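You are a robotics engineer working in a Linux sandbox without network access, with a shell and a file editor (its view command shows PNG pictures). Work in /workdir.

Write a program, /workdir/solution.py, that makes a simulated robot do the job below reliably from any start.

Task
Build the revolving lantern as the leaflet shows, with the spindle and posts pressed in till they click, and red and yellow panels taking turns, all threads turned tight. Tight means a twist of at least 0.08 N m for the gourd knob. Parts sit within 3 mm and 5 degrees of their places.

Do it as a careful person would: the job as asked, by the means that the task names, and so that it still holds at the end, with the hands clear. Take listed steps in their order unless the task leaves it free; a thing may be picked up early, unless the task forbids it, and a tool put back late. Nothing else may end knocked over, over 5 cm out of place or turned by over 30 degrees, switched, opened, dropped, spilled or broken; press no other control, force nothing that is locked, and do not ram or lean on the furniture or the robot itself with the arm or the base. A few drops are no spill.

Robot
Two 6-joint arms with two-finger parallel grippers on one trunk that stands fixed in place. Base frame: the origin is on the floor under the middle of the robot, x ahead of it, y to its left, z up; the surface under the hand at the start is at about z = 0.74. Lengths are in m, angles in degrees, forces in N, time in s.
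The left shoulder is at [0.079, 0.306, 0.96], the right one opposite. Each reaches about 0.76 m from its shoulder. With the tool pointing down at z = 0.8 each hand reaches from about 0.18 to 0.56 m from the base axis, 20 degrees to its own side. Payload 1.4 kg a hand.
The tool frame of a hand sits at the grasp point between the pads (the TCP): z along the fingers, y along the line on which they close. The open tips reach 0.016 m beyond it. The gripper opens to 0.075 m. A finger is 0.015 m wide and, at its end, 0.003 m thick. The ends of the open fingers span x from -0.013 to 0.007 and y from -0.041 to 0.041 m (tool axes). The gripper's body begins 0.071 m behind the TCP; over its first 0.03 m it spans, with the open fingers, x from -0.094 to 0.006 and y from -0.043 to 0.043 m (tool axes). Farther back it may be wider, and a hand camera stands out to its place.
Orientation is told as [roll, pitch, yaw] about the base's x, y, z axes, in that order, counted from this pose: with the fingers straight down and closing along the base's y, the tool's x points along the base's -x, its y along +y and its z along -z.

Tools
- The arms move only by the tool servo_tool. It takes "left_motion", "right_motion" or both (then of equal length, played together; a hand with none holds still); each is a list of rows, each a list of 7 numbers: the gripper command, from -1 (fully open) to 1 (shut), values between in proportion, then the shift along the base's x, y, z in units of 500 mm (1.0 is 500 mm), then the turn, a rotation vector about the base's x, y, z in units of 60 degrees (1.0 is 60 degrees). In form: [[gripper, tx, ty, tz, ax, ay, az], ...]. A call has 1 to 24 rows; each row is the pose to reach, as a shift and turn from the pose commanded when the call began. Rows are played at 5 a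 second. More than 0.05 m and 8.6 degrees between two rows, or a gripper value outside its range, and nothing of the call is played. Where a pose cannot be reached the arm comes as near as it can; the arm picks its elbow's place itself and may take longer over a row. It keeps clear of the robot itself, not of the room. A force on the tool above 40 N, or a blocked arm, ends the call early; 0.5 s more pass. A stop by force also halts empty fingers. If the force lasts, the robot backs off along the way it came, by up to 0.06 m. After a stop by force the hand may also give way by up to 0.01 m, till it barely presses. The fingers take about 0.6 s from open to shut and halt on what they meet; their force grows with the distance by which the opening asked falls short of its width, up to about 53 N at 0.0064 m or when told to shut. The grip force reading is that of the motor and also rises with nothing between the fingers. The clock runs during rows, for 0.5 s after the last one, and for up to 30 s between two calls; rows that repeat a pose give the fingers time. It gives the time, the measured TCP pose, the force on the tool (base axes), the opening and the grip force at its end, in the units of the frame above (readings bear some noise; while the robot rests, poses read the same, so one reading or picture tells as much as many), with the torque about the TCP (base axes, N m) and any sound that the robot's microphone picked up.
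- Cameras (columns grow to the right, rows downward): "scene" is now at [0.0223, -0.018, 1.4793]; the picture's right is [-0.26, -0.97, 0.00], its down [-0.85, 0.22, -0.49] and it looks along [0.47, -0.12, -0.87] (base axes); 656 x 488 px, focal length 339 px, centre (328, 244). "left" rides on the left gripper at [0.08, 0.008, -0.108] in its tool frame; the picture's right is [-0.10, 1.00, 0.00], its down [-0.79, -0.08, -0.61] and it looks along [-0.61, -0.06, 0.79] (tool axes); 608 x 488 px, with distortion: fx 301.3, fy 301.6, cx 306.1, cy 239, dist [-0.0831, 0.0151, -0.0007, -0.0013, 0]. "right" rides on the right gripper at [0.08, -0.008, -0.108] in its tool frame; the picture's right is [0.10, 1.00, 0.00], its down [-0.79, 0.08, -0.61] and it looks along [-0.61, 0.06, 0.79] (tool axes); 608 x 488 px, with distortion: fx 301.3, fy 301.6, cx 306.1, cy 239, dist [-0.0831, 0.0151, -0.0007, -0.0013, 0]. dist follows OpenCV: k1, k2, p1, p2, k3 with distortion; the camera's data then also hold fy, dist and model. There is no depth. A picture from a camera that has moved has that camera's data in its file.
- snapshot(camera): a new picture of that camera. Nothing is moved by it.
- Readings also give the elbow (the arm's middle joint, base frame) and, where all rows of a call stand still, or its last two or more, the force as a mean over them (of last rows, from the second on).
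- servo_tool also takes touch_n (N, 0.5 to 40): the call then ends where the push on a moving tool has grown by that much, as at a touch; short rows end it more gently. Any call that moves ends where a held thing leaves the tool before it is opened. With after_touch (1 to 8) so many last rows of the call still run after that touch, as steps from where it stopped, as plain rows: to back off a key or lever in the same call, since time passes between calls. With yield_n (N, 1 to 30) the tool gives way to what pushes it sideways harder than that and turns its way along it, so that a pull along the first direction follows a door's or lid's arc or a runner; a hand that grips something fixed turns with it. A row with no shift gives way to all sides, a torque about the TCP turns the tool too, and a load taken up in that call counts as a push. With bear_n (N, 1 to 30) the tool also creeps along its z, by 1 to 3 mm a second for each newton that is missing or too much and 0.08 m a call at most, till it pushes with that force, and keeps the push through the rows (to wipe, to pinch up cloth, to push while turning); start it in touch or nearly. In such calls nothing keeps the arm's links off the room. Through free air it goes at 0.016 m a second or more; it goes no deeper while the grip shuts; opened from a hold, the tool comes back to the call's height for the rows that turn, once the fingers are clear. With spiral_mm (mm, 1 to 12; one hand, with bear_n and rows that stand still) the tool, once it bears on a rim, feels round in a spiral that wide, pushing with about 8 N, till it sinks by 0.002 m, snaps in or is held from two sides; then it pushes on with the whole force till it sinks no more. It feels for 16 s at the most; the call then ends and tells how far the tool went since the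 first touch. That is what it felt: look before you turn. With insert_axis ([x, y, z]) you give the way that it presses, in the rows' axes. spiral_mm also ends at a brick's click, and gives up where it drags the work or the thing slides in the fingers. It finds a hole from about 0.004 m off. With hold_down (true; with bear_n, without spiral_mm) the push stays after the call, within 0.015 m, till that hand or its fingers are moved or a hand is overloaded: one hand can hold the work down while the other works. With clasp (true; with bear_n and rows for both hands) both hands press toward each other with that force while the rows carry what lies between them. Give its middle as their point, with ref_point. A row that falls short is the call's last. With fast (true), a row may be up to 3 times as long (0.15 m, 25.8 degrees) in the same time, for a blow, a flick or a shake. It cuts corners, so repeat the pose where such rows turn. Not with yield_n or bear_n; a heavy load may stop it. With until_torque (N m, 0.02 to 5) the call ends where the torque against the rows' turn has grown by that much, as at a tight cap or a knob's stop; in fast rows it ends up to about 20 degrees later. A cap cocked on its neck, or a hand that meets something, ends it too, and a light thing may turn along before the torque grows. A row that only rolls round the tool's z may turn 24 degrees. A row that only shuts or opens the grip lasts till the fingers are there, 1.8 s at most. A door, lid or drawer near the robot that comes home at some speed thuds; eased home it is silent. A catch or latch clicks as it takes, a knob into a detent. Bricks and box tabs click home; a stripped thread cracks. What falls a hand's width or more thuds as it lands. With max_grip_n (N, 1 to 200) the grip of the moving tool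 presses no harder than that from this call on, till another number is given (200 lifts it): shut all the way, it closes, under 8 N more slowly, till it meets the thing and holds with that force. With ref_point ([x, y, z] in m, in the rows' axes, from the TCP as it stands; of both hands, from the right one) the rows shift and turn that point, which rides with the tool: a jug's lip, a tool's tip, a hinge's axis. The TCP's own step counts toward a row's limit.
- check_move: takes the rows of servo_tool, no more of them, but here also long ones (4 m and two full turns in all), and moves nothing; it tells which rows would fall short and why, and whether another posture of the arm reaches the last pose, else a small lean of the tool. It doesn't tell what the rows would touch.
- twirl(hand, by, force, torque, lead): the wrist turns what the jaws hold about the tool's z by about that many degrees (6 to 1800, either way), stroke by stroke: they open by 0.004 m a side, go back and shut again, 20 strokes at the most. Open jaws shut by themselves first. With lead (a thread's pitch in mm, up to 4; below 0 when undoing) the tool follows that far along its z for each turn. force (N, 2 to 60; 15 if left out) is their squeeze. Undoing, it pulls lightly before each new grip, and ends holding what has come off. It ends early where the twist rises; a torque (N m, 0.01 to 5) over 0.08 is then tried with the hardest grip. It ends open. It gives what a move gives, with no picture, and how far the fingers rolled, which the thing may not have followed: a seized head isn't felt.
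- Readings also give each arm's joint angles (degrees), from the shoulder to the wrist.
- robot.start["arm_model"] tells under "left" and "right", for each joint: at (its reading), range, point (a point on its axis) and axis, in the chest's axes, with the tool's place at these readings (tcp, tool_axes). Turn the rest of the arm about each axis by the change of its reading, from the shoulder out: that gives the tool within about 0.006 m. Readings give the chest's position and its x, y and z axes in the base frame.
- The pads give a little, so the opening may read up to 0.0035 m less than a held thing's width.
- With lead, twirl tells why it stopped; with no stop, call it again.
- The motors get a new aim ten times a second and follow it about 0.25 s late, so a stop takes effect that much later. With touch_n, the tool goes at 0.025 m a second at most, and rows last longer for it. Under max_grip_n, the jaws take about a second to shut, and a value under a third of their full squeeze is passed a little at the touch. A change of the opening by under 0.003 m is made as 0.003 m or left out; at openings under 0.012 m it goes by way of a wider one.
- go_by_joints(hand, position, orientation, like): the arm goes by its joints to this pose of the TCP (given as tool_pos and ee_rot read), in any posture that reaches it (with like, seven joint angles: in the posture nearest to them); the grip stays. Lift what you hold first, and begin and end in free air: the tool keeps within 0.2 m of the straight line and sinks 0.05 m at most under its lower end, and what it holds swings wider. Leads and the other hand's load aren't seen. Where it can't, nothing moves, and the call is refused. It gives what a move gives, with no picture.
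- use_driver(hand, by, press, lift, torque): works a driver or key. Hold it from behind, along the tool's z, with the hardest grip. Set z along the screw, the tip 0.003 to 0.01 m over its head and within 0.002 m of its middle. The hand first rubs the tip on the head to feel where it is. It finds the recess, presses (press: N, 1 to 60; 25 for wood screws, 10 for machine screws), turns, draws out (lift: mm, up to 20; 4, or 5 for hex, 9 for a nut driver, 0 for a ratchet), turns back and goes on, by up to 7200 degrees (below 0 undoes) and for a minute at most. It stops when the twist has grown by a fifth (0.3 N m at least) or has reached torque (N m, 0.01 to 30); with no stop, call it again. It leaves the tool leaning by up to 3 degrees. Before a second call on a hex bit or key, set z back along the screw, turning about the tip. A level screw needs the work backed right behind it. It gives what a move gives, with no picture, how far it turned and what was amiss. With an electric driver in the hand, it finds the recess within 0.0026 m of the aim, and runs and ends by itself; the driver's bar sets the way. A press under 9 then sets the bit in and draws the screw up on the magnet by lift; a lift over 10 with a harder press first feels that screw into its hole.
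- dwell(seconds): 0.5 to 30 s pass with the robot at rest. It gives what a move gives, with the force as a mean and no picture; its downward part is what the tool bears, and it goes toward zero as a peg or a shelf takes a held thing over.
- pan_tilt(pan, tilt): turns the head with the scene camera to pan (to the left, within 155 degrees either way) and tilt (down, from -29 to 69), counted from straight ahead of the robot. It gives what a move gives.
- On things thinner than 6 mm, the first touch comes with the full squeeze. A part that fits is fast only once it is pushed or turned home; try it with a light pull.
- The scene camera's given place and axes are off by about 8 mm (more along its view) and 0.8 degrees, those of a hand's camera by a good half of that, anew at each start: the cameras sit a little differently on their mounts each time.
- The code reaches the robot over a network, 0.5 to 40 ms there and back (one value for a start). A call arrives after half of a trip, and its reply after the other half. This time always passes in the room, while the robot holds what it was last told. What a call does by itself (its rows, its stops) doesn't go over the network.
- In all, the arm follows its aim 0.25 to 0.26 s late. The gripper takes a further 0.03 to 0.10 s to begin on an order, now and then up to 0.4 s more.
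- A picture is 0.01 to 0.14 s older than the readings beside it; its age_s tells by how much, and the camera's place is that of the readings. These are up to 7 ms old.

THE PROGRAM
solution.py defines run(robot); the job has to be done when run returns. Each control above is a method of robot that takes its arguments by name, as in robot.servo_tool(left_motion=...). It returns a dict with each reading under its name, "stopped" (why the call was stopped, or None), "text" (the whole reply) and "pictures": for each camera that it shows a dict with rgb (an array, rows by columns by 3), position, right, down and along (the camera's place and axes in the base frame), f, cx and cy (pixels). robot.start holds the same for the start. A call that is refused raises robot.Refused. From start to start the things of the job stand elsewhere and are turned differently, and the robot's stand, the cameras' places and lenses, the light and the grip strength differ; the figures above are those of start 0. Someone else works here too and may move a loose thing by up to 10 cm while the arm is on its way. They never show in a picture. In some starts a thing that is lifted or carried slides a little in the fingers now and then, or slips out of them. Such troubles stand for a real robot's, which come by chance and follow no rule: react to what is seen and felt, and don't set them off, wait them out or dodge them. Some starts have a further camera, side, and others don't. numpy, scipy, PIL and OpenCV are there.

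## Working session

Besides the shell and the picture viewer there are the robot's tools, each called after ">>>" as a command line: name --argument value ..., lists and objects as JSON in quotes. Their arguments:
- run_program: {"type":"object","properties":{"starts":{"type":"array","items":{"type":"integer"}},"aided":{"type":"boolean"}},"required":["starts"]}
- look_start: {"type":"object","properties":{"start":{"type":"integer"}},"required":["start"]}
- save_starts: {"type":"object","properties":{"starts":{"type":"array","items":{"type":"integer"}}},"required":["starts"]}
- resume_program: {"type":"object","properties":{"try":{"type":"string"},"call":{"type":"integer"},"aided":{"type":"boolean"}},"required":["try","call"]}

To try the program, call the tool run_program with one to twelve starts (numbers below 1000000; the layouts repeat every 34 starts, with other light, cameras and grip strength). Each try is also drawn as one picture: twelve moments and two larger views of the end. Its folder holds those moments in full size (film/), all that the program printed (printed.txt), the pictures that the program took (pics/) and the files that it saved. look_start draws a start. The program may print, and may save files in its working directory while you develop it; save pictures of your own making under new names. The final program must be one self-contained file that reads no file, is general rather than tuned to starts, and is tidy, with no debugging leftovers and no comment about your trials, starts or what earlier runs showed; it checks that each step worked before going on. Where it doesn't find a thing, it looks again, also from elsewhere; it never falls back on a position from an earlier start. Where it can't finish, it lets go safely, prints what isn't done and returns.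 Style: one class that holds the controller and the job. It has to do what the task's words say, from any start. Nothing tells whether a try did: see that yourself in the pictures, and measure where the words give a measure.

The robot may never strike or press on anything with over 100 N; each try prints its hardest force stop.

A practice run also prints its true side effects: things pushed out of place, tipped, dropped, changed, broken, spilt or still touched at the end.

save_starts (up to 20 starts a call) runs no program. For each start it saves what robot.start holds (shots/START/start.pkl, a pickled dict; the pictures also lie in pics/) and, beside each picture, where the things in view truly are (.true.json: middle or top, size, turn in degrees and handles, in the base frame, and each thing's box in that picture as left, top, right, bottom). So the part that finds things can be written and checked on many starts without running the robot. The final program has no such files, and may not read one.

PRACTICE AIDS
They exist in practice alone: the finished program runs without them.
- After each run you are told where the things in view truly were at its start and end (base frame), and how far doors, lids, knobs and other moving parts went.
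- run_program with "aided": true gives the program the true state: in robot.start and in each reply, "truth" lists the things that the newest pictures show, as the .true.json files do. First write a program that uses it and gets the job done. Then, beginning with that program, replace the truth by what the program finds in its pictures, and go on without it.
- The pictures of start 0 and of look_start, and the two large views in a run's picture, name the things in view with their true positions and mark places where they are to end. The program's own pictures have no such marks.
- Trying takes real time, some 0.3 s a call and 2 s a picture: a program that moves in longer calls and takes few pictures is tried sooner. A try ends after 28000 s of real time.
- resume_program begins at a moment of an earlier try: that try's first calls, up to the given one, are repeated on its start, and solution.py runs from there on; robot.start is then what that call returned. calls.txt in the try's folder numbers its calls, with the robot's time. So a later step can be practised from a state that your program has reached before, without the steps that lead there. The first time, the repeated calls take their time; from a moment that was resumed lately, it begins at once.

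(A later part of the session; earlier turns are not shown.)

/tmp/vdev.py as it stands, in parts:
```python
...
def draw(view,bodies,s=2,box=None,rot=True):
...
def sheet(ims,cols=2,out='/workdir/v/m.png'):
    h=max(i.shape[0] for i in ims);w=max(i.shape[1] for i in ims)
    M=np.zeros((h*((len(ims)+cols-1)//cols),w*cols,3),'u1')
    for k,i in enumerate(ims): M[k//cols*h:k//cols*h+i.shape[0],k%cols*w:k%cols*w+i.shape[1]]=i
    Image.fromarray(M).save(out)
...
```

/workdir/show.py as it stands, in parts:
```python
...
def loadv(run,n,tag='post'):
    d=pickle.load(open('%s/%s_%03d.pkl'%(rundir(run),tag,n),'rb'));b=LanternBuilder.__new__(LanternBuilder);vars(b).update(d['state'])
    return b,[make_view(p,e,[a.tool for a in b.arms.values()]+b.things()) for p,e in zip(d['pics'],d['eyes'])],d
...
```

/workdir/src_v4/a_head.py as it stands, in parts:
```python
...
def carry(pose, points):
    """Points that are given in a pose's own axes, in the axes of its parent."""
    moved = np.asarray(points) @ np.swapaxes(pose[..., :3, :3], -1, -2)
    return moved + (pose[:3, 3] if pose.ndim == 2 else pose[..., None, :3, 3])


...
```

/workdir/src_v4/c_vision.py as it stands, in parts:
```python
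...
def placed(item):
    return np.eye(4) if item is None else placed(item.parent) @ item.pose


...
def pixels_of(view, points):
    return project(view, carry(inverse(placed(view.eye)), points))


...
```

```bash
cd /workdir && grep -B22 -A8 "TROUBLE the panel 6" runs/025_start245/log.txt | cut -c1-200; echo; grep -B24 -A14 "TROUBLE the ring" runs/025_start261/log.txt | cut -c1-200
```

```text
  #488 t513.6  r 2rows g22 d[ -0.2   0.  -30.4] r[-0.  -0.3  0. ] -> [ 461.9 -420.9  862.2] F[-0.6, -0.7, 1.1] M[0.04, 0.02, 0.05] w22.1  
LOOK #489 right 0.15s tool[-0.02  0.01 -0.07 -0.04  0.04  0.02]  all 0.86 panelrack:0.91/274(0.2) panel6:0.76/136(0.4)
  #490 t514.6  r 1rows g22 d[-1.3 -1.1 -8.5] r[ 0.1  0.6 -0.3] -> [ 459.4 -421.4  851.4] F[-2.6, 0.7, 1.1] M[0.03, -0.02, 0.05] w22.1  
  #491 t515.3  r 1rows g22 d[ 0.7 -0.6  0.8] r[-0.  -0.1 -0.1] -> [ 459.7 -421.6  851.6] F[0.2, -0.9, 0.3] M[0.01, 0.0, 0.0] w22.1  
  #492 t516.3  r 1rows g0 d[0. 0. 0.] r[0. 0. 0.] -> [ 459.5 -423.2  851.7] F[0.1, -0.4, -0.5] M[0.03, 0.01, 0.01] w2.1  
  #493 t517.4  r 3rows g0 d[-0.  -1.4 34.9] r[-0.3  0.1  0. ] -> [ 458.4 -423.9  880.4] F[-0.8, 0.1, -0.7] M[-0.04, -0.05, -0.02] w1.9  
  #494 t519.1  l 5rows g75 d[138.6  23.6  16. ] r[-2.4 -2.8 16.7] -> [ 278.1   21.2 1012.5] F[-2.0, 1.7, -2.2] M[0.02, 0.03, 0.0] w74.8  
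  #495 t521.4  r 9rows g0 d[-84.6 289.7 148.5] r[ 2.9  1.  41.8] -> [ 372.1 -134.3 1033.1] F[0.5, 0.0, 0.8] M[0.02, -0.01, 0.01] w1.9  
LOOK #497 right 0.49s tool[-0.01  0.4   0.2  -0.1   0.05  0.11] grip[ 0.24  0.08 -2.31  0.2   0.13  0.44] all 0.74 base:0.75/57(1.1) crown:0.82/528(1.3) postrack:0.85/78(1.3) panelrack:0.89/36(0.7) kn
  #498 t522.8  r 1rows g0 d[  2.8  -0.  -13.4] r[ 0.2 -0.2  0.6] -> [ 375.4 -133.7 1021.9] F[3.2, 2.6, 2.1] M[-0.03, 0.04, -0.02] w1.9  
  #499 t523.5  r 1rows g0 d[ 0.4 -0.4 -2.9] r[0.2 0.2 0.1] -> [ 376.  -134.6 1016.9] F[-1.7, -0.4, -1.8] M[-0.01, 0.02, -0.01] w1.9  
  #500 t524.3  r 1rows g0 d[-0.2  0.4 -4.9] r[ 0.  -0.1  0.2] -> [ 376.8 -134.3 1012.7] F[-2.4, -0.6, -2.3] M[0.01, -0.03, -0.04] w1.9  
LOOK #502 right 0.53s tool[-0.12 -0.01  0.29 -0.02 -0.01  0.02] grip[ 0.14 -0.03 -0.33 -0.01 -0.18  0.14] all 0.74 base:0.82/56(0.3) crown:0.82/459(0.2) postrack:0.83/69(0.5) panelrack:0.95/41(0.4) kn
  #503 t525.6  r 1rows g0 d[-1.  -0.2 -4.4] r[-0.1  0.  -0.2] -> [ 376.2 -134.4 1006.5] F[-0.3, 0.2, 0.2] M[-0.03, -0.01, -0.02] w1.9  
  #504 t527.0  r 4rows g0 d[ -0.6   0.1 -11.7] r[ 0.  -0.2 -0.1] -> [ 376.  -134.5  996.6] F[0.2, 0.7, 1.4] M[-0.01, 0.02, -0.02] w1.9  
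rel panel 6 [  0.48  -0.29 120.47   0.19  -0.2    0.1 ] seen 0.85
  #505 t529.3  r 9rows g0 d[  -1.1    1.3 -123.6] r[ 0.1 -0.1 -0.1] -> [ 374.9 -132.7  876.4] F[1.3, 0.9, 3.5] M[-0.06, 0.17, -0.01] w1.9  
rel panel 6 [ 0.86  0.09  0.86  0.05 -0.17 -0.19] seen 0.85
  #506 t530.3  r 1rows g22 d[0. 0. 0.] r[0. 0. 0.] -> [ 374.8 -132.6  875.4] F[0.1, 0.2, 0.6] M[-0.01, 0.04, -0.03] w22.1  
  #507 t531.2  r 2rows g22 d[ 0.7  0.1 43.9] r[ 0.1  0.1 -0.2] -> [ 374.5 -134.5  915.3] F[-1.4, -0.6, -1.2] M[0.02, -0.04, -0.04] w22.1  
LOOK #509 right 0.48s tool[0.02 0.16 0.61 0.02 0.1  0.01]  all 0.68 base:0.77/60(0.4) postrack:0.73/11(0.7) panelrack:0.89/116(0.8) knob:0.89/18(0.6) panel6:0.62/162(3.2)
released panel 6 [ 0.25 -2.74 -1.28  0.34  0.06 -0.98] seen 0.62
TROUBLE the panel 6 does not seem to sit right ['mount']
=== MARK trouble call 509 t 531.2
  #510 t535.4  l 15rows g75 d[-83.1 521.1  -7.6] r[ 2.9 37.8 87.1] -> [ 199.8  542.6 1006.8] F[-0.2, -0.9, -0.6] M[0.04, 0.03, 0.02] w74.8  
  #511 t536.8  r 4rows g75 d[-77.   40.7  46.2] r[-8.9  8.3  6.6] -> [299.6 -95.9 963.8] F[-1.1, -0.8, -0.4] M[0.02, 0.01, 0.01] w75.0  
LOOK #512 right 0.25s tool[0.03 0.   0.05 0.04 0.02 0.01]  all 0.70 base:0.56/187(0.6) crown:0.89/395(0.9) postrack:0.95/65(0.4) panelrack:0.84/171(1.0) panel6:0.62/104(0.9)
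=== MARK panel 6 call 512 t 536.8
PLAN crown 1 0.0s cost 0.9 left [261.1  256.6  767.67  -5.44  -9.   -62.21] [322.33 -58.02 927.56  -4.25  -9.47 -47.81]
  #513 t540.7  l 15rows g56 d[  60.6 -305.4 -186.8] r[   2.7   -1.6 -107.1] -> [258.9 237.8 819.3] F[-1.8, 1.0, -0.9] M[-0.01, -0.06, 0.05] w55.9  
LOOK #514 left 0.24s tool[-0.72  1.   -0.17 -0.16 -0.22  0.01]  all 0.87 base:0.72/32(2.1) crown:0.86/1122(1.4) postrack:0.99/162(1.9)

  #102 t115.2  r 1rows g75 d[-3.2  2.2 -9.5] r[0.4 0.3 0.1] -> [ 287.  -509.2  800.9] F[0.0, -0.1, 0.7] M[0.03, 0.01, 0.02] w74.6  
  #103 t116.2  r 2rows g75 d[ -0.5  -0.4 -37.4] r[0.3 0.1 0.1] -> [ 286.2 -510.1  762.7] F[-2.7, 3.2, 1.9] M[0.03, -0.06, -0.05] w74.6  
LOOK #104 right 0.14s tool[ 0.67  0.25 -1.02  0.03 -0.08  0.05]  all 0.63 panelrack:0.66/123(0.4) ring:0.69/196(0.5) knob:0.33/104(0.3)
  #105 t117.1  r 1rows g75 d[-0.1 -0.5 -3.8] r[-0.  -0.1 -0.5] -> [ 286.8 -510.7  759.8] F[0.1, 0.8, 0.7] M[-0.01, 0.01, -0.03] w74.6  
  #106 t118.7  r 1rows g0 d[0. 0. 0.] r[0. 0. 0.] -> [ 286.6 -510.2  759.8] F[-0.3, 0.6, 2.3] M[-0.01, -0.01, 0.04] w53.2  
  #107 t119.8  r 3rows g0 d[ 0.2  1.  30.5] r[ 0.2 -0.2 -0.2] -> [ 286.  -508.   785.5] F[0.3, -2.1, -1.0] M[-0.03, 0.01, -0.01] w53.0  
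  #108 t123.7  l 16rows g75 d[ 140.9 -288.9  -52.2] r[ -10.   -39.5 -109.2] -> [345.1 234.8 951.1] F[1.1, 0.5, 0.1] M[0.02, 0.0, 0.03] w75.0  
  #109 t129.1  r 24rows g0 d[ 41.3 445.7 135.2] r[  1.3  -2.6 161.5] -> [326.9 -62.9 924.5] F[-2.3, -1.8, -0.5] M[-0.01, 0.06, -0.04] w52.9  
  #110 t129.8  r 1rows g0 d[0. 0. 0.] r[0. 0. 0.] -> [326.5 -62.6 924.4] F[-0.1, 0.0, 0.0] M[-0.03, 0.03, -0.03] w52.9  
LOOK #112 right 0.45s tool[-0.29 -1.42 -0.79  0.2  -0.76 -0.08] grip[ 0.25 -0.19  2.94 -0.02 -2.97 -0.01] all 0.76 base:0.80/821(2.3) crown:0.83/64(2.9) rotor:0.91/141(3.1) postrack:0.90/351(0.9) pane
  #113 t130.9  r 1rows g0 d[-2.4 -2.2 -9.6] r[-3.7 -1.6 -0. ] -> [324.8 -64.4 914.4] F[-0.7, -1.1, 0.6] M[0.03, 0.03, 0.02] w52.9  
  #114 t132.4  r 5rows g0 d[  -0.9    1.5 -112.7] r[-0.2 -0.2  0.1] -> [324.  -63.4 802.3] F[1.2, 0.2, 0.6] M[0.04, 0.12, -0.03] w52.9  
LOOK #116 right 0.44s tool[ 0.89 -0.91  1.34 -0.07 -0.36  0.12] grip[ 0.04 -0.03 -0.07 -0.09 -1.59  0.1 ] all 0.77 base:0.86/1046(1.0) crown:0.91/47(1.2) rotor:0.94/47(0.8) postrack:0.93/297(1.3) pane
  #117 t133.6  r 1rows g0 d[-2.7  0.8 -3.9] r[-1.9 -0.8  0.3] -> [320.6 -63.5 797.5] F[-0.9, -2.5, 2.0] M[0.05, 0.03, 0.03] w52.9  
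  #118 t134.3  r 1rows g0 d[0.5 0.8 0.6] r[ 0.  -0.1  0. ] -> [322.8 -63.1 798.2] F[-2.0, -3.9, 0.7] M[0.06, 0.04, -0.01] w52.9  
  #119 t135.0  r 1rows g0 d[-1.2  0.5  0. ] r[-0.  -0.1  0.2] -> [321.2 -61.3 798.3] F[0.4, 0.2, -0.3] M[-0.01, 0.01, -0.01] w52.9  
  #120 t135.7  r 1rows g0 d[ 0.1 -0.9 -0.1] r[ 0.1  0.1 -0.3] -> [321.2 -61.3 798.3] F[0.5, -0.1, -0.8] M[0.02, 0.02, 0.01] w52.9  
  #121 t137.0  r 4rows g0 d[ -0.   -0.8 -13.2] r[ 0.1  0.1 -0.3] -> [321.7 -62.5 787.8] F[0.0, -0.9, 3.3] M[0.11, 0.03, -0.04] w52.9  
rel ring [-0.03 -0.58  8.67 -0.17  0.08 -0.26] seen 0.54
  #122 t137.9  r 2rows g0 d[ -0.1   0.1 -10.1] r[ 0. -0.  0.] -> [321.8 -61.7 786.8] F[-0.9, 0.6, 5.9] M[0.12, 0.16, -0.01] w52.9  
rel ring [ 0.8  -0.49  7.67 -0.3  -0.05 -0.18] seen 0.54
LOOK #124 right 0.42s tool[ 0.52  0.86 -1.03 -0.07  0.07 -0.2 ] grip[ 0.22 -0.02 -0.58 -0.04 -0.29  0.05] all 0.78 base:0.87/1046(1.3) crown:0.77/56(0.5) rotor:0.89/38(1.0) postrack:0.95/243(1.0) pane
  #125 t139.3  r 2rows g0 d[ 1.1 -0.6 -5.9] r[-0.1 -0.3 -0.2] -> [322.6 -62.8 784.6] F[-1.1, -0.2, 7.3] M[0.08, 0.13, -0.01] w52.9  
rel ring [ 0.09 -0.5   7.35 -0.81  0.68  0.03] seen 0.55
TROUBLE the ring does not go home ['mount', 'lower']
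=== MARK trouble call 125 t 139.3
  #126 t140.4  r 3rows g0 d[ 0.6 -0.6 50.8] r[-1.  -0.5  0. ] -> [321.8 -65.6 817.9] F[0.9, 0.2, -1.2] M[0.02, -0.02, 0.0] w52.9  
  #127 t141.3  r 2rows g0 d[ 0. -1. 35.] r[-0.1  0.1  0. ] -> [322.2 -66.8 852.6] F[0.3, 0.3, -1.7] M[0.01, -0.02, 0.02] w52.9  
  #128 t142.2  r 2rows g0 d[ 0.2 -0.7 35.3] r[-0.  0. -0.] -> [322.  -67.1 887.3] F[-0.1, 1.2, -1.7] M[0.01, 0.02, 0.0] w52.9  
  #129 t143.6  l 4rows g75 d[ 81.8 -53.3  24.6] r[  1.6  -0.5 -16.7] -> [426.4 181.1 976.4] F[-2.2, -0.1, -0.2] M[-0.01, -0.01, 0.0] w75.0  
  #130 t149.0  r 24rows g0 d[-6.6 -1.7 55.1] r[   7.4    1.3 -150.6] -> [317.1 -68.3 945.9] F[1.4, 1.4, 1.1] M[-0.03, -0.02, 0.01] w52.9  
  #131 t150.3  r 4rows g0 d[ 11.3   0.3 -16.4] r[ -0.2   5.8 -14.2] -> [327.3 -68.7 929.3] F[-0.4, -0.1, 0.0] M[-0.01, 0.01, 0.04] w52.9  
LOOK #133 right 0.42s tool[-0.35 -1.13  0.87  0.2  -0.23  0.16] grip[-1.6   0.13  6.16 -0.06 -0.97 -0.01] all 0.79 base:0.87/893(0.9) crown:0.84/135(1.2) rotor:0.79/182(1.4) postrack:0.87/143(0.9) pan
  #134 t151.4  r 1rows g0 d[ 1.   1.2 -4.3] r[1.2 0.9 0.1] -> [328.  -67.  924.8] F[-0.4, -0.1, 0.7] M[-0.07, 0.03, -0.03] w52.9  
  #135 t152.9  r 5rows g0 d[   0.2    0.2 -113.6] r[-0.1  0.3 -0. ] -> [328.8 -66.  810.8] F[-0.6, -0.6, 1.5] M[0.0, 0.05, -0.01] w52.9  
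LOOK #137 right 0.43s tool[-0.17  1.15  0.91  0.02 -0.29  0.04] grip[-0.14  0.05  0.57  0.01 -0.42  0.02] all 0.77 base:0.85/1109(0.1) rotor:0.88/153(0.3) postrack:0.83/36(0.8) panelrack:0.59/27(0.2) 
  #138 t154.1  r 1rows g0 d[-1.2 -1.7 -2.4] r[0.6 0.4 0.1] -> [327.2 -67.9 808.6] F[0.4, 1.5, 0.2] M[-0.11, 0.04, -0.06] w52.9  
  #139 t155.4  r 4rows g0 d[  0.2   0.1 -13.3] r[ 0.2 -0.2 -0.1] -> [328.1 -67.2 795.9] F[3.4, 1.5, -0.6] M[-0.07, 0.02, -0.01] w52.9  
rel ring [-0.59  0.5   6.6  -0.12 -0.13  0.08] seen 0.62
```

```bash
cd /workdir && python3 show.py 025_start261 "[116,124,137]" "s=5,at='ring',cols=2,m=18"
```

```text
(no output)
```

View /workdir/v/m.png

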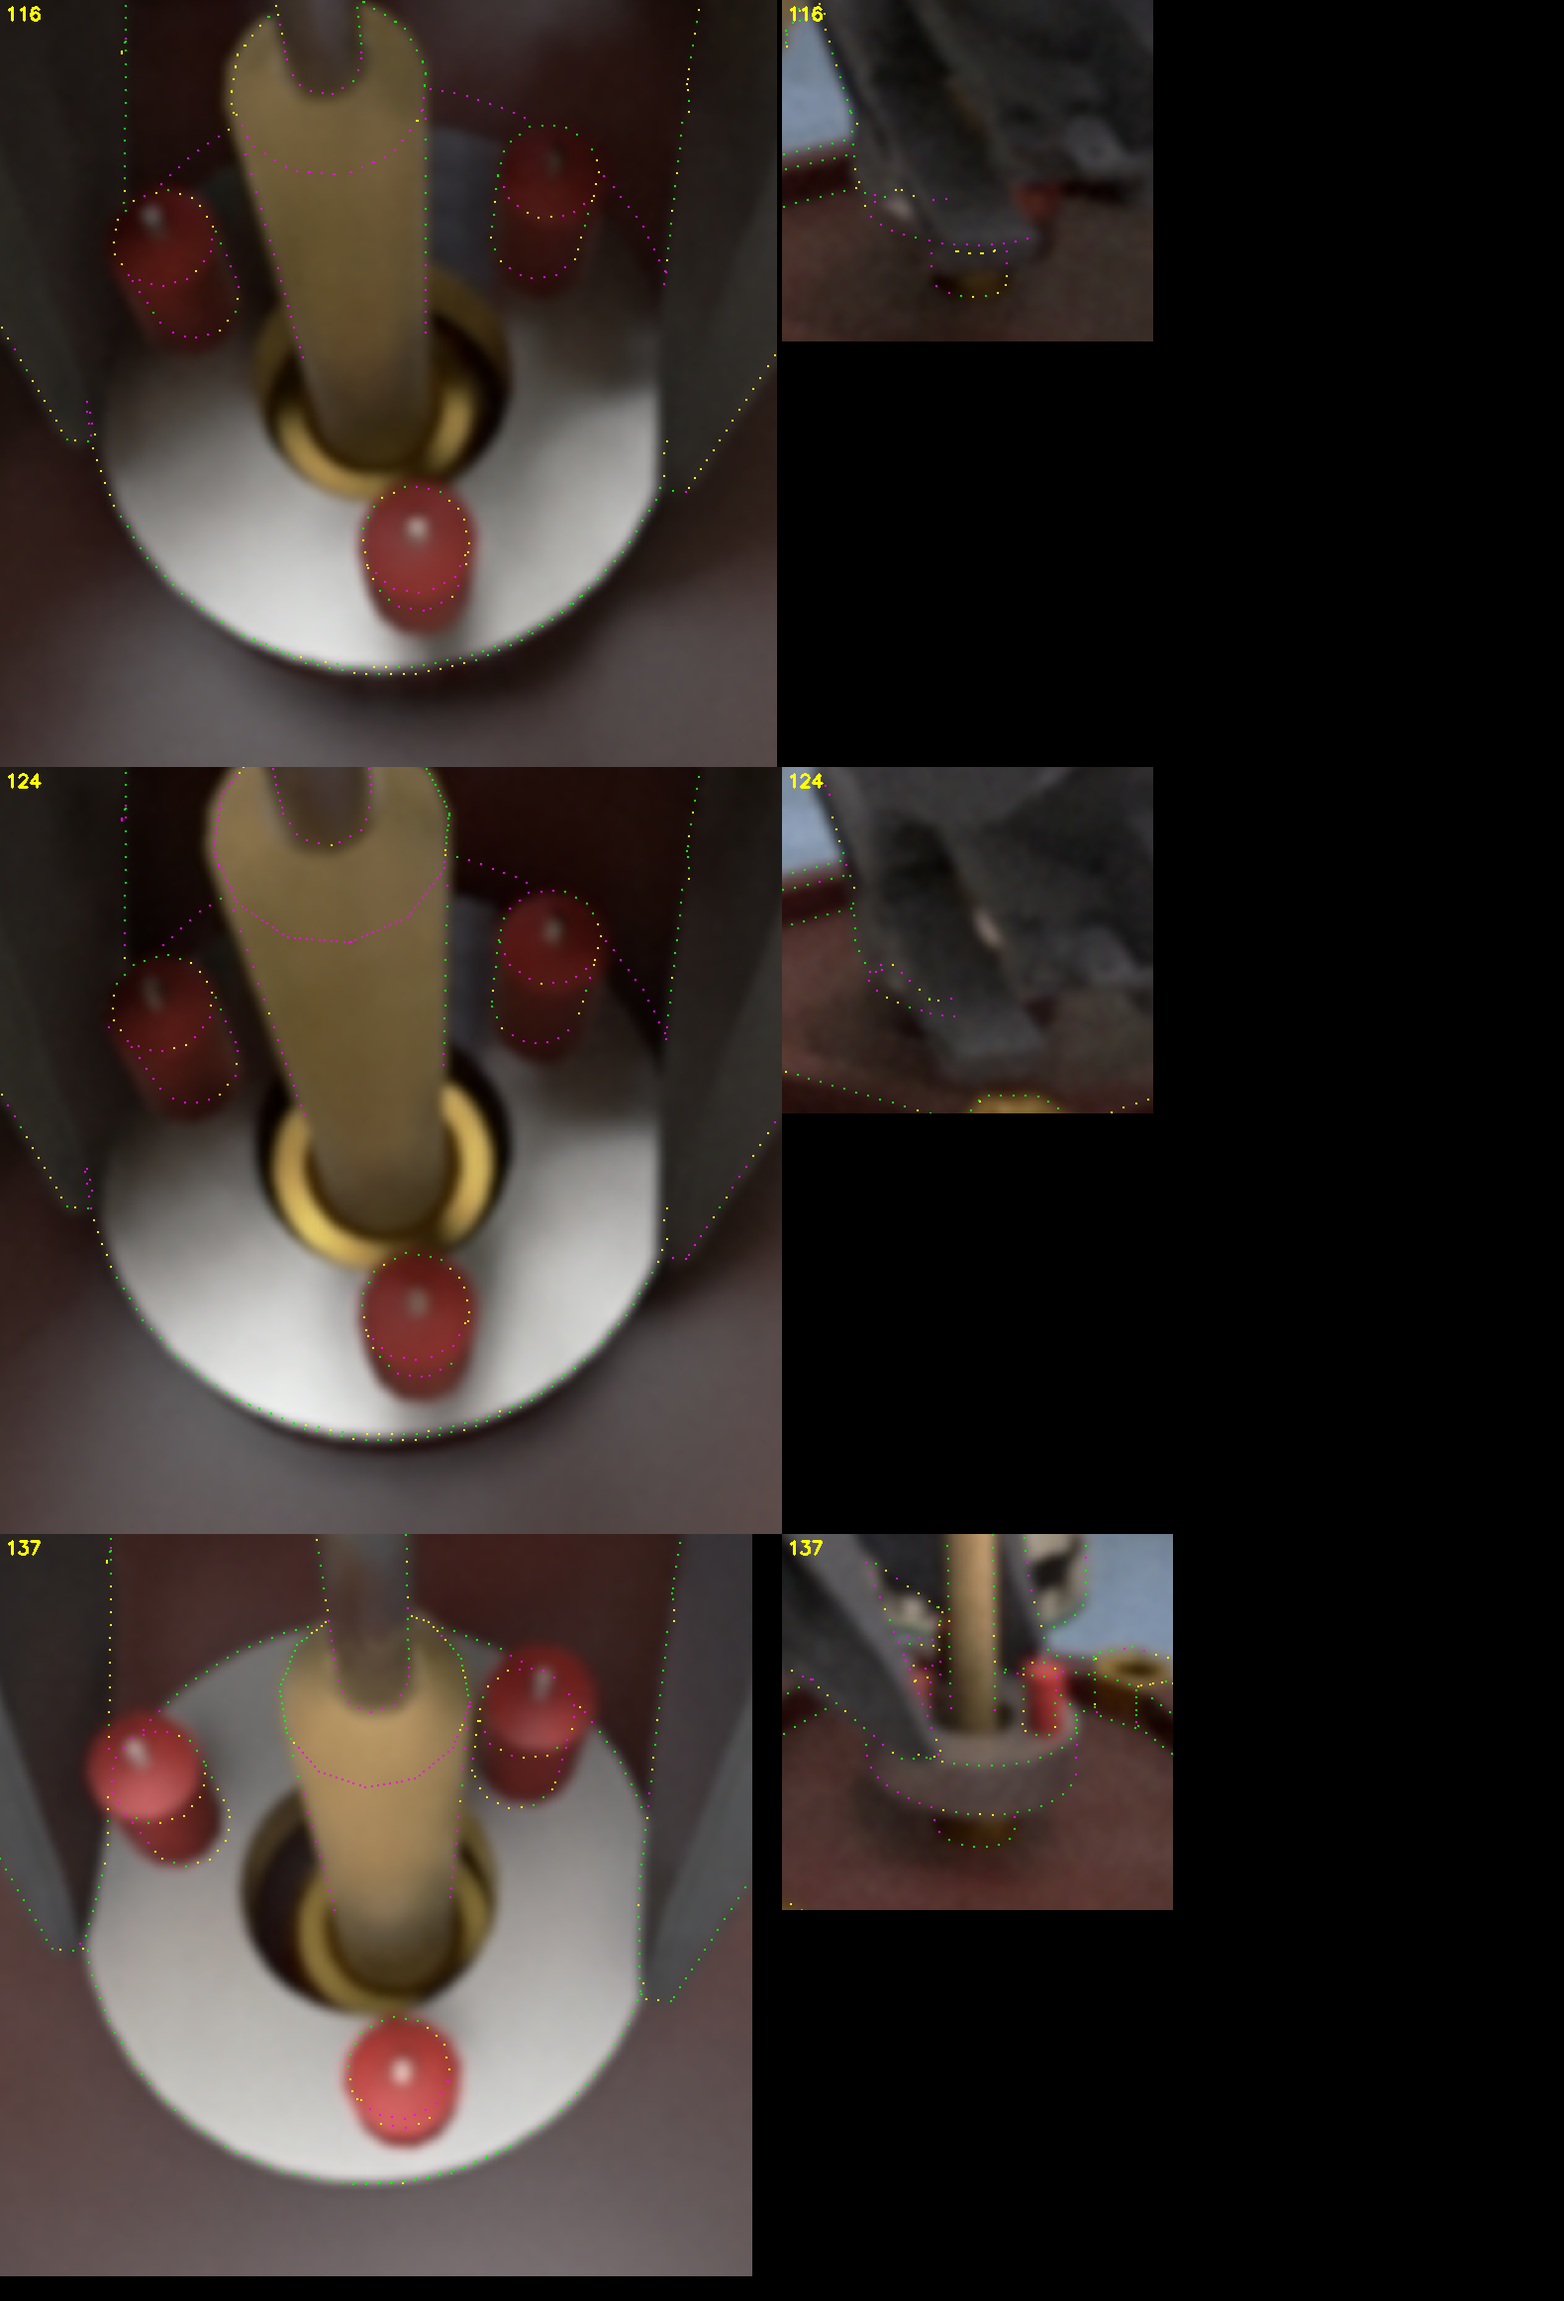

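```bash
cd /workdir && grep -B48 -A22 "TROUBLE the spindle" runs/025_start270/log.txt | grep -v "^  #.*1rows" | cut -c1-210; echo; grep -B14 -A14 "TROUBLE the fingers" runs/024_start228/log.txt | cut -c1-200
```

```text
  #68 t87.8  l 2rows g21 d[  0.5   0.9 -32.5] r[-0.1 -0.1  0. ] -> [464.1  58.9 866.2] F[-0.4, 0.0, 0.5] M[0.04, 0.05, 0.03] w21.4  
LOOK #69 left 0.21s tool[-0.42 -0.84 -0.35  0.   -0.23  0.05]  all 0.70 postrack:1.00/243(1.0) spindle:0.77/112(1.0)
  #72 t90.8  l 3rows g0 d[-0.6  1.  30. ] r[0.2 0.1 0.1] -> [461.5  61.2 883.2] F[0.7, 0.7, -0.3] M[-0.01, 0.0, 0.03] w3.7  
  #73 t94.2  r 14rows g75 d[  54.   254.2 -105.7] r[  4.1 -26.   96. ] -> [ 259.3 -287.7  898.9] F[2.5, -0.3, 0.6] M[-0.05, 0.0, -0.05] w74.7  
  #74 t96.8  l 10rows g0 d[-169.1 -141.9   23.8] r[ -0.7   0.1 -50.5] -> [293.1 -76.5 914.4] F[0.4, -0.3, 1.0] M[0.03, -0.01, 0.01] w3.7  
LOOK #76 left 0.45s tool[ 2.39 -0.18 -0.08  0.32  0.03  0.15] grip[-0.18 -0.07  0.13  0.03  0.26  0.01] all 0.70 base:0.84/1046(0.5) crown:0.74/215(1.5) rotor:0.94/93(1.0) postrack:0.71/92(2.9) panelrack:0.75/2
LOOK #79 left 0.44s tool[ 0.09  1.07 -0.25  0.06  0.12 -0.16] grip[-0.27 -0.04  0.07 -0.01  0.07  0.02] all 0.70 base:0.83/1064(0.6) crown:0.73/219(1.0) rotor:0.94/94(0.6) postrack:0.63/75(0.7) panelrack:0.75/2
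  #84 t102.8  l 4rows g0 d[ -0.3  -0.2 -11.3] r[0.1 0.  0.1] -> [293.  -83.8 887.5] F[0.2, 0.0, 2.3] M[0.05, 0.02, 0.02] w3.7  
rel spindle [ 0.2  -0.41 11.48 -0.04 -0.18 -0.13] seen 0.75
LOOK #87 left 0.45s tool[ 0.63  0.09  1.2  -0.03  0.01  0.03] grip[ 0.14 -0.01 -0.25 -0.04 -0.19  0.02] all 0.70 base:0.84/1064(0.1) crown:0.72/226(0.7) rotor:0.96/96(0.2) postrack:0.72/76(0.2) panelrack:0.74/2
  #92 t108.3  l 4rows g0 d[  0.5   0.  -12.5] r[0.  0.  0.2] -> [293.7 -85.3 889.6] F[1.1, -0.2, 2.9] M[0.1, 0.05, -0.01] w3.7  
rel spindle [ 2.18 -0.55 12.4   0.04 -0.47  0.19] seen 0.68
LOOK #95 left 0.39s tool[-0.19 -1.39 -0.21  0.09 -0.05  0.12] grip[ 0.39  0.   -0.44 -0.01 -0.05  0.01] all 0.70 base:0.84/1070(1.0) crown:0.73/224(0.5) rotor:0.94/96(1.3) postrack:0.64/75(1.1) panelrack:0.76/2
  #100 t113.9  l 4rows g0 d[  0.3  -0.3 -13.7] r[-0. -0. -0.] -> [296.2 -83.2 889.8] F[0.3, -0.6, 4.4] M[0.1, 0.03, 0.03] w3.7  
rel spindle [ 2.34  0.07 13.18 -0.08 -0.66 -0.01] seen 0.72
LOOK #103 left 0.47s tool[-0.17  1.2   0.13 -0.11 -0.   -0.09] grip[ 0.01 -0.02 -0.01 -0.01 -0.05  0.01] all 0.69 base:0.82/1063(0.9) crown:0.71/224(1.0) rotor:0.94/96(1.3) postrack:0.65/75(1.2) panelrack:0.75/
  #108 t119.4  l 4rows g0 d[  0.8  -0.3 -14.3] r[ 0.  -0.  -0.1] -> [294.3 -84.9 889.4] F[-0.2, -0.7, 4.0] M[0.09, 0.1, 0.01] w3.7  
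rel spindle [ 2.48 -0.37 12.68 -0.09 -0.61 -0.11] seen 0.70
LOOK #111 left 0.44s tool[-0.06 -0.7  -0.49  0.03  0.    0.04] grip[-0.02  0.01  0.06  0.01  0.12  0.  ] all 0.70 base:0.83/1063(0.6) crown:0.72/226(0.4) rotor:0.95/95(0.8) postrack:0.65/75(0.7) panelrack:0.76/
  #116 t125.0  l 4rows g0 d[  0.3  -0.5 -12.2] r[-0.  -0.1  0. ] -> [294.8 -85.  889.7] F[-1.3, 2.5, 2.4] M[0.02, 0.04, 0.02] w3.7  
rel spindle [ 2.39 -1.34 13.41 -0.1  -0.39 -0.01] seen 0.71
TROUBLE the spindle does not go in ['mount', 'enter']
=== MARK trouble call 116 t 125.0
  #117 t126.0  l 2rows g0 d[ 0.2  0.1 42.8] r[-0.3 -0.1 -0. ] -> [294.6 -83.8 922. ] F[-0.6, -0.3, -1.1] M[-0.06, -0.05, 0.01] w3.7  
  #118 t127.6  r 5rows g75 d[-25.4  44.3  23.1] r[ 8.1 -2.6 24.9] -> [ 233.1 -241.5  921. ] F[-0.7, -0.4, -0.2] M[0.0, -0.02, 0.0] w74.7  
  #119 t128.6  l 2rows g0 d[  0.    1.3 -13.5] r[ 0. -0. -0.] -> [295.1 -84.1 912.8] F[1.6, 0.3, 1.3] M[0.02, 0.01, 0.03] w3.7  
LOOK #121 left 0.39s tool[ 0.21 -0.3  -0.08  0.02 -0.01 -0.01] grip[-0.13  0.    0.27  0.02  0.02  0.  ] all 0.81 base:0.83/1131(0.4) crown:0.75/267(1.3) rotor:0.98/95(0.5) postrack:0.72/83(0.9) panelrack:0.71/
LOOK #124 left 0.39s tool[-0.17 -0.08 -0.49  0.03 -0.04  0.04] grip[-0.2  -0.02  0.13  0.01  0.05  0.01] all 0.81 base:0.84/1143(0.1) crown:0.75/267(0.1) rotor:0.97/94(0.5) postrack:0.71/83(0.1) panelrack:0.65/
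  #129 t134.5  l 4rows g0 d[ -0.4   1.1 -13.8] r[-0.   0.1  0.1] -> [294.4 -82.3 884.4] F[0.3, -1.2, 1.0] M[0.04, 0.05, 0.03] w3.7  
rel spindle [-0.28  0.11  8.36 -0.06  0.03  0.2 ] seen 0.75
  #130 t135.5  l 2rows g0 d[-0.1 -0.2 -9.7] r[-0. -0. -0.] -> [294.6 -82.4 876.8] F[-0.3, -0.4, 3.7] M[0.05, 0.08, 0.02] w3.7  
  #131 t137.0  l 5rows g0 d[-19.3  31.2 -35.7] r[ 8.4  5.3 -0.1] -> [293.8 -81.4 875. ] F[-0.1, -0.4, 11.1] M[-0.06, 0.01, 0.0] w3.7  
  #132 t138.0  l 2rows g0 d[ -7.   11.3 -13.6] r[ 2.8  1.8 -0. ] -> [292.7 -81.3 873.5] F[1.2, -0.8, 16.1] M[-0.04, -0.15, 0.0] w3.7  {'heard': 'snap'}
rel spindle [-3.45 -0.5  -2.54 -0.13  0.64 -0.03] seen 0.75
  #133 t139.1  l 3rows g0 d[ 26.3 -42.4  53.3] r[-11.1  -7.    0.1] -> [294.6 -82.2 875.9] F[-1.0, 0.9, -0.7] M[-0.06, -0.15, -0.01] w3.7  
  #135 t141.0  l 2rows g21 d[ 0.6  1.7 41.8] r[0.  0.3 0.2] -> [294.5 -78.2 914.2] F[-0.5, 0.4, -1.7] M[-0.05, -0.03, 0.05] w20.8  
LOOK #137 left 0.30s tool[ 0.22 -0.44  0.89  0.01 -0.02  0.02]  all 0.79 base:0.82/1128(0.5) crown:0.72/266(0.5) rotor:0.94/94(0.2) postrack:0.74/98(0.3) panelrack:0.68/19(0.7) ring:0.86/14(0.4) knob:0.95/42(0.
released spindle [-0.17  0.16  0.15 -0.1  -0.27 -0.07] seen 0.76

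PLAN ring 1 0.0s cost 10.6 right [ 667.27 -379.04  768.7    15.71  -42.07   38.89] [ 255.81 -586.34  768.7   -30.25  -36.66  -74.86]
PLAN ring 1 0.0s cost 10.8 right [ 676.1  -409.5   768.7    12.65  -42.76   31.31] [ 225.01 -578.76  768.7   -33.28  -35.05  -82.37]
  #51 t67.0  l 18rows g21 d[-108.7  606.4   91. ] r[  3.8  14.8 106.9] -> [ 191.   533.5 1007. ] F[0.0, 0.9, 0.2] M[0.01, 0.01, 0.01] w21.4  
  #52 t70.3  r 14rows g24 d[ 396.3 -126.2  -82.7] r[  4.7  -1.9 -29.6] -> [ 665.8 -379.5  813.1] F[1.7, -0.7, -0.2] M[0.0, 0.01, 0.01] w23.6  
LOOK #53 right 0.13s tool[-2.37  1.88  3.59 -0.49  0.13  0.22]  all 0.61 ring:0.61/214(1.4)
  #54 t71.2  r 1rows g24 d[-2.7 -3.9 -5.2] r[-0.2 -0.3 -2.3] -> [ 662.2 -381.3  802.4] F[5.6, -2.4, -0.1] M[0.01, 0.02, 0.0] w23.6  
  #55 t72.0  r 1rows g24 d[ 1.  -1.9  4.4] r[-0.4 -0.7 -0.3] -> [ 664.4 -383.9  809.8] F[3.4, -0.9, -0.7] M[0.04, 0.01, 0.0] w23.6  
  #56 t72.9  r 2rows g24 d[ -0.7   0.3 -32.5] r[0.3 0.4 0.1] -> [ 665.7 -384.9  786.5] F[5.2, -1.8, -0.4] M[0.0, 0.04, -0.01] w23.6  
LOOK #57 right 0.12s tool[-0.76  0.55  0.53 -0.12  0.04  0.04]  all 0.57 ring:0.57/197(0.9)
  #58 t73.8  r 1rows g24 d[ -2.4  -0.6 -10.8] r[ 0.3  0.7 -0.4] -> [ 662.2 -384.   773.4] F[3.1, -1.1, 0.5] M[0.0, 0.02, -0.01] w23.6  
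  #59 t74.5  r 1rows g24 d[ 0.6 -1.   0.3] r[-0.  -0.   0.1] -> [ 662.5 -384.7  772. ] F[-4.7, 1.6, 0.5] M[-0.03, 0.01, 0.0] w23.6  
  #60 t75.5  r 1rows g0 d[0. 0. 0.] r[0. 0. 0.] -> [ 663.7 -384.6  772.8] F[1.9, -0.2, 0.5] M[0.0, -0.01, 0.02] w12.8  
  #61 t76.4  r 1rows g24 d[0. 0. 0.] r[0. 0. 0.] -> [ 662.8 -385.2  773.3] F[0.1, -0.1, 0.8] M[-0.02, -0.01, -0.04] w23.8  
  #62 t77.5  r 2rows g24 d[ 0.2 -0.5 40.9] r[0.2 0.1 0.1] -> [ 660.3 -385.4  807.1] F[4.8, -0.5, -0.8] M[-0.07, 0.06, -0.01] w23.8  
TROUBLE the fingers have missed the ring ['mount', 'fetch', 'prepare', 'relocate', 'take']
=== MARK trouble call 62 t 77.5
PLAN ring 1 0.0s cost inf
PLAN ring 36 0.2s cost 7.2 right [ 686.42 -387.25  759.     -4.6    17.6    29.07] [310.75 -59.15 777.03   5.03  17.52 -31.8 ]
PLAN ring 1 0.0s cost inf
PLAN ring 1 0.0s cost inf
PLAN ring 1 0.0s cost 11.2 right [ 665.98 -379.31  768.7    14.7   -42.32   36.38] [ 256.42 -587.09  768.7   -31.25  -36.15  -77.35]
PLAN ring 1 0.0s cost 9.9 right [ 673.4  -410.15  768.7    11.63  -42.95   28.8 ] [ 226.01 -578.09  768.7   -34.28  -34.47  -84.85]
  #63 t78.9  r 3rows g24 d[  9.2 -31.1   5.4] r[-0.4 -0.7 -8. ] -> [ 671.7 -417.2  819.2] F[-0.5, -0.5, 0.1] M[-0.02, 0.06, 0.01] w23.8  
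LOOK #64 right 0.11s tool[-1.1   0.75  0.92 -0.12 -0.03  0.07]  all 0.59 ring:0.59/188(2.2)
  #65 t79.8  r 1rows g24 d[-2.7 -3.  -8.9] r[-0.2  0.2 -0.1] -> [ 668.8 -419.6  807.4] F[-0.4, 0.2, 0.5] M[0.02, 0.02, 0.02] w23.8  
  #66 t80.8  r 2rows g24 d[ -0.5  -0.1 -30.8] r[0.1 0.  0.1] -> [ 669.9 -419.5  781.7] F[-6.5, 2.1, 2.0] M[-0.01, -0.04, 0.01] w23.8  
LOOK #67 right 0.11s tool[-0.41 -0.11 -0.25 -0.02 -0.    0.03]  all 0.54 ring:0.54/169(0.4)
  #68 t81.7  r 1rows g24 d[-1.9  0.1 -7.5] r[ 0.2  0.2 -0. ] -> [ 668.3 -420.2  774.2] F[-2.4, 1.1, 1.2] M[0.01, 0.0, -0.05] w23.8  
  #69 t82.6  r 1rows g0 d[0. 0. 0.] r[0. 0. 0.] -> [ 668.6 -419.8  774.5] F[-3.3, 1.3, 1.6] M[0.03, -0.03, -0.01] w8.6  
```

```bash
cd /workdir && python3 - <<'EOF'
from show import *
ims=[]
for n in(79,103,124):
    b,vs,d=loadv('025_start270',n)
    for v in vs:
        p=pixels_of(v,carry(placed(b.base),(0,0,.04)));box=np.r_[p-45,p+45]
        ims.append(draw(v,v.bodies,7,box))
sheet(ims[0::2]+ims[1::2],3)
EOF
```

```text
(no output)
```

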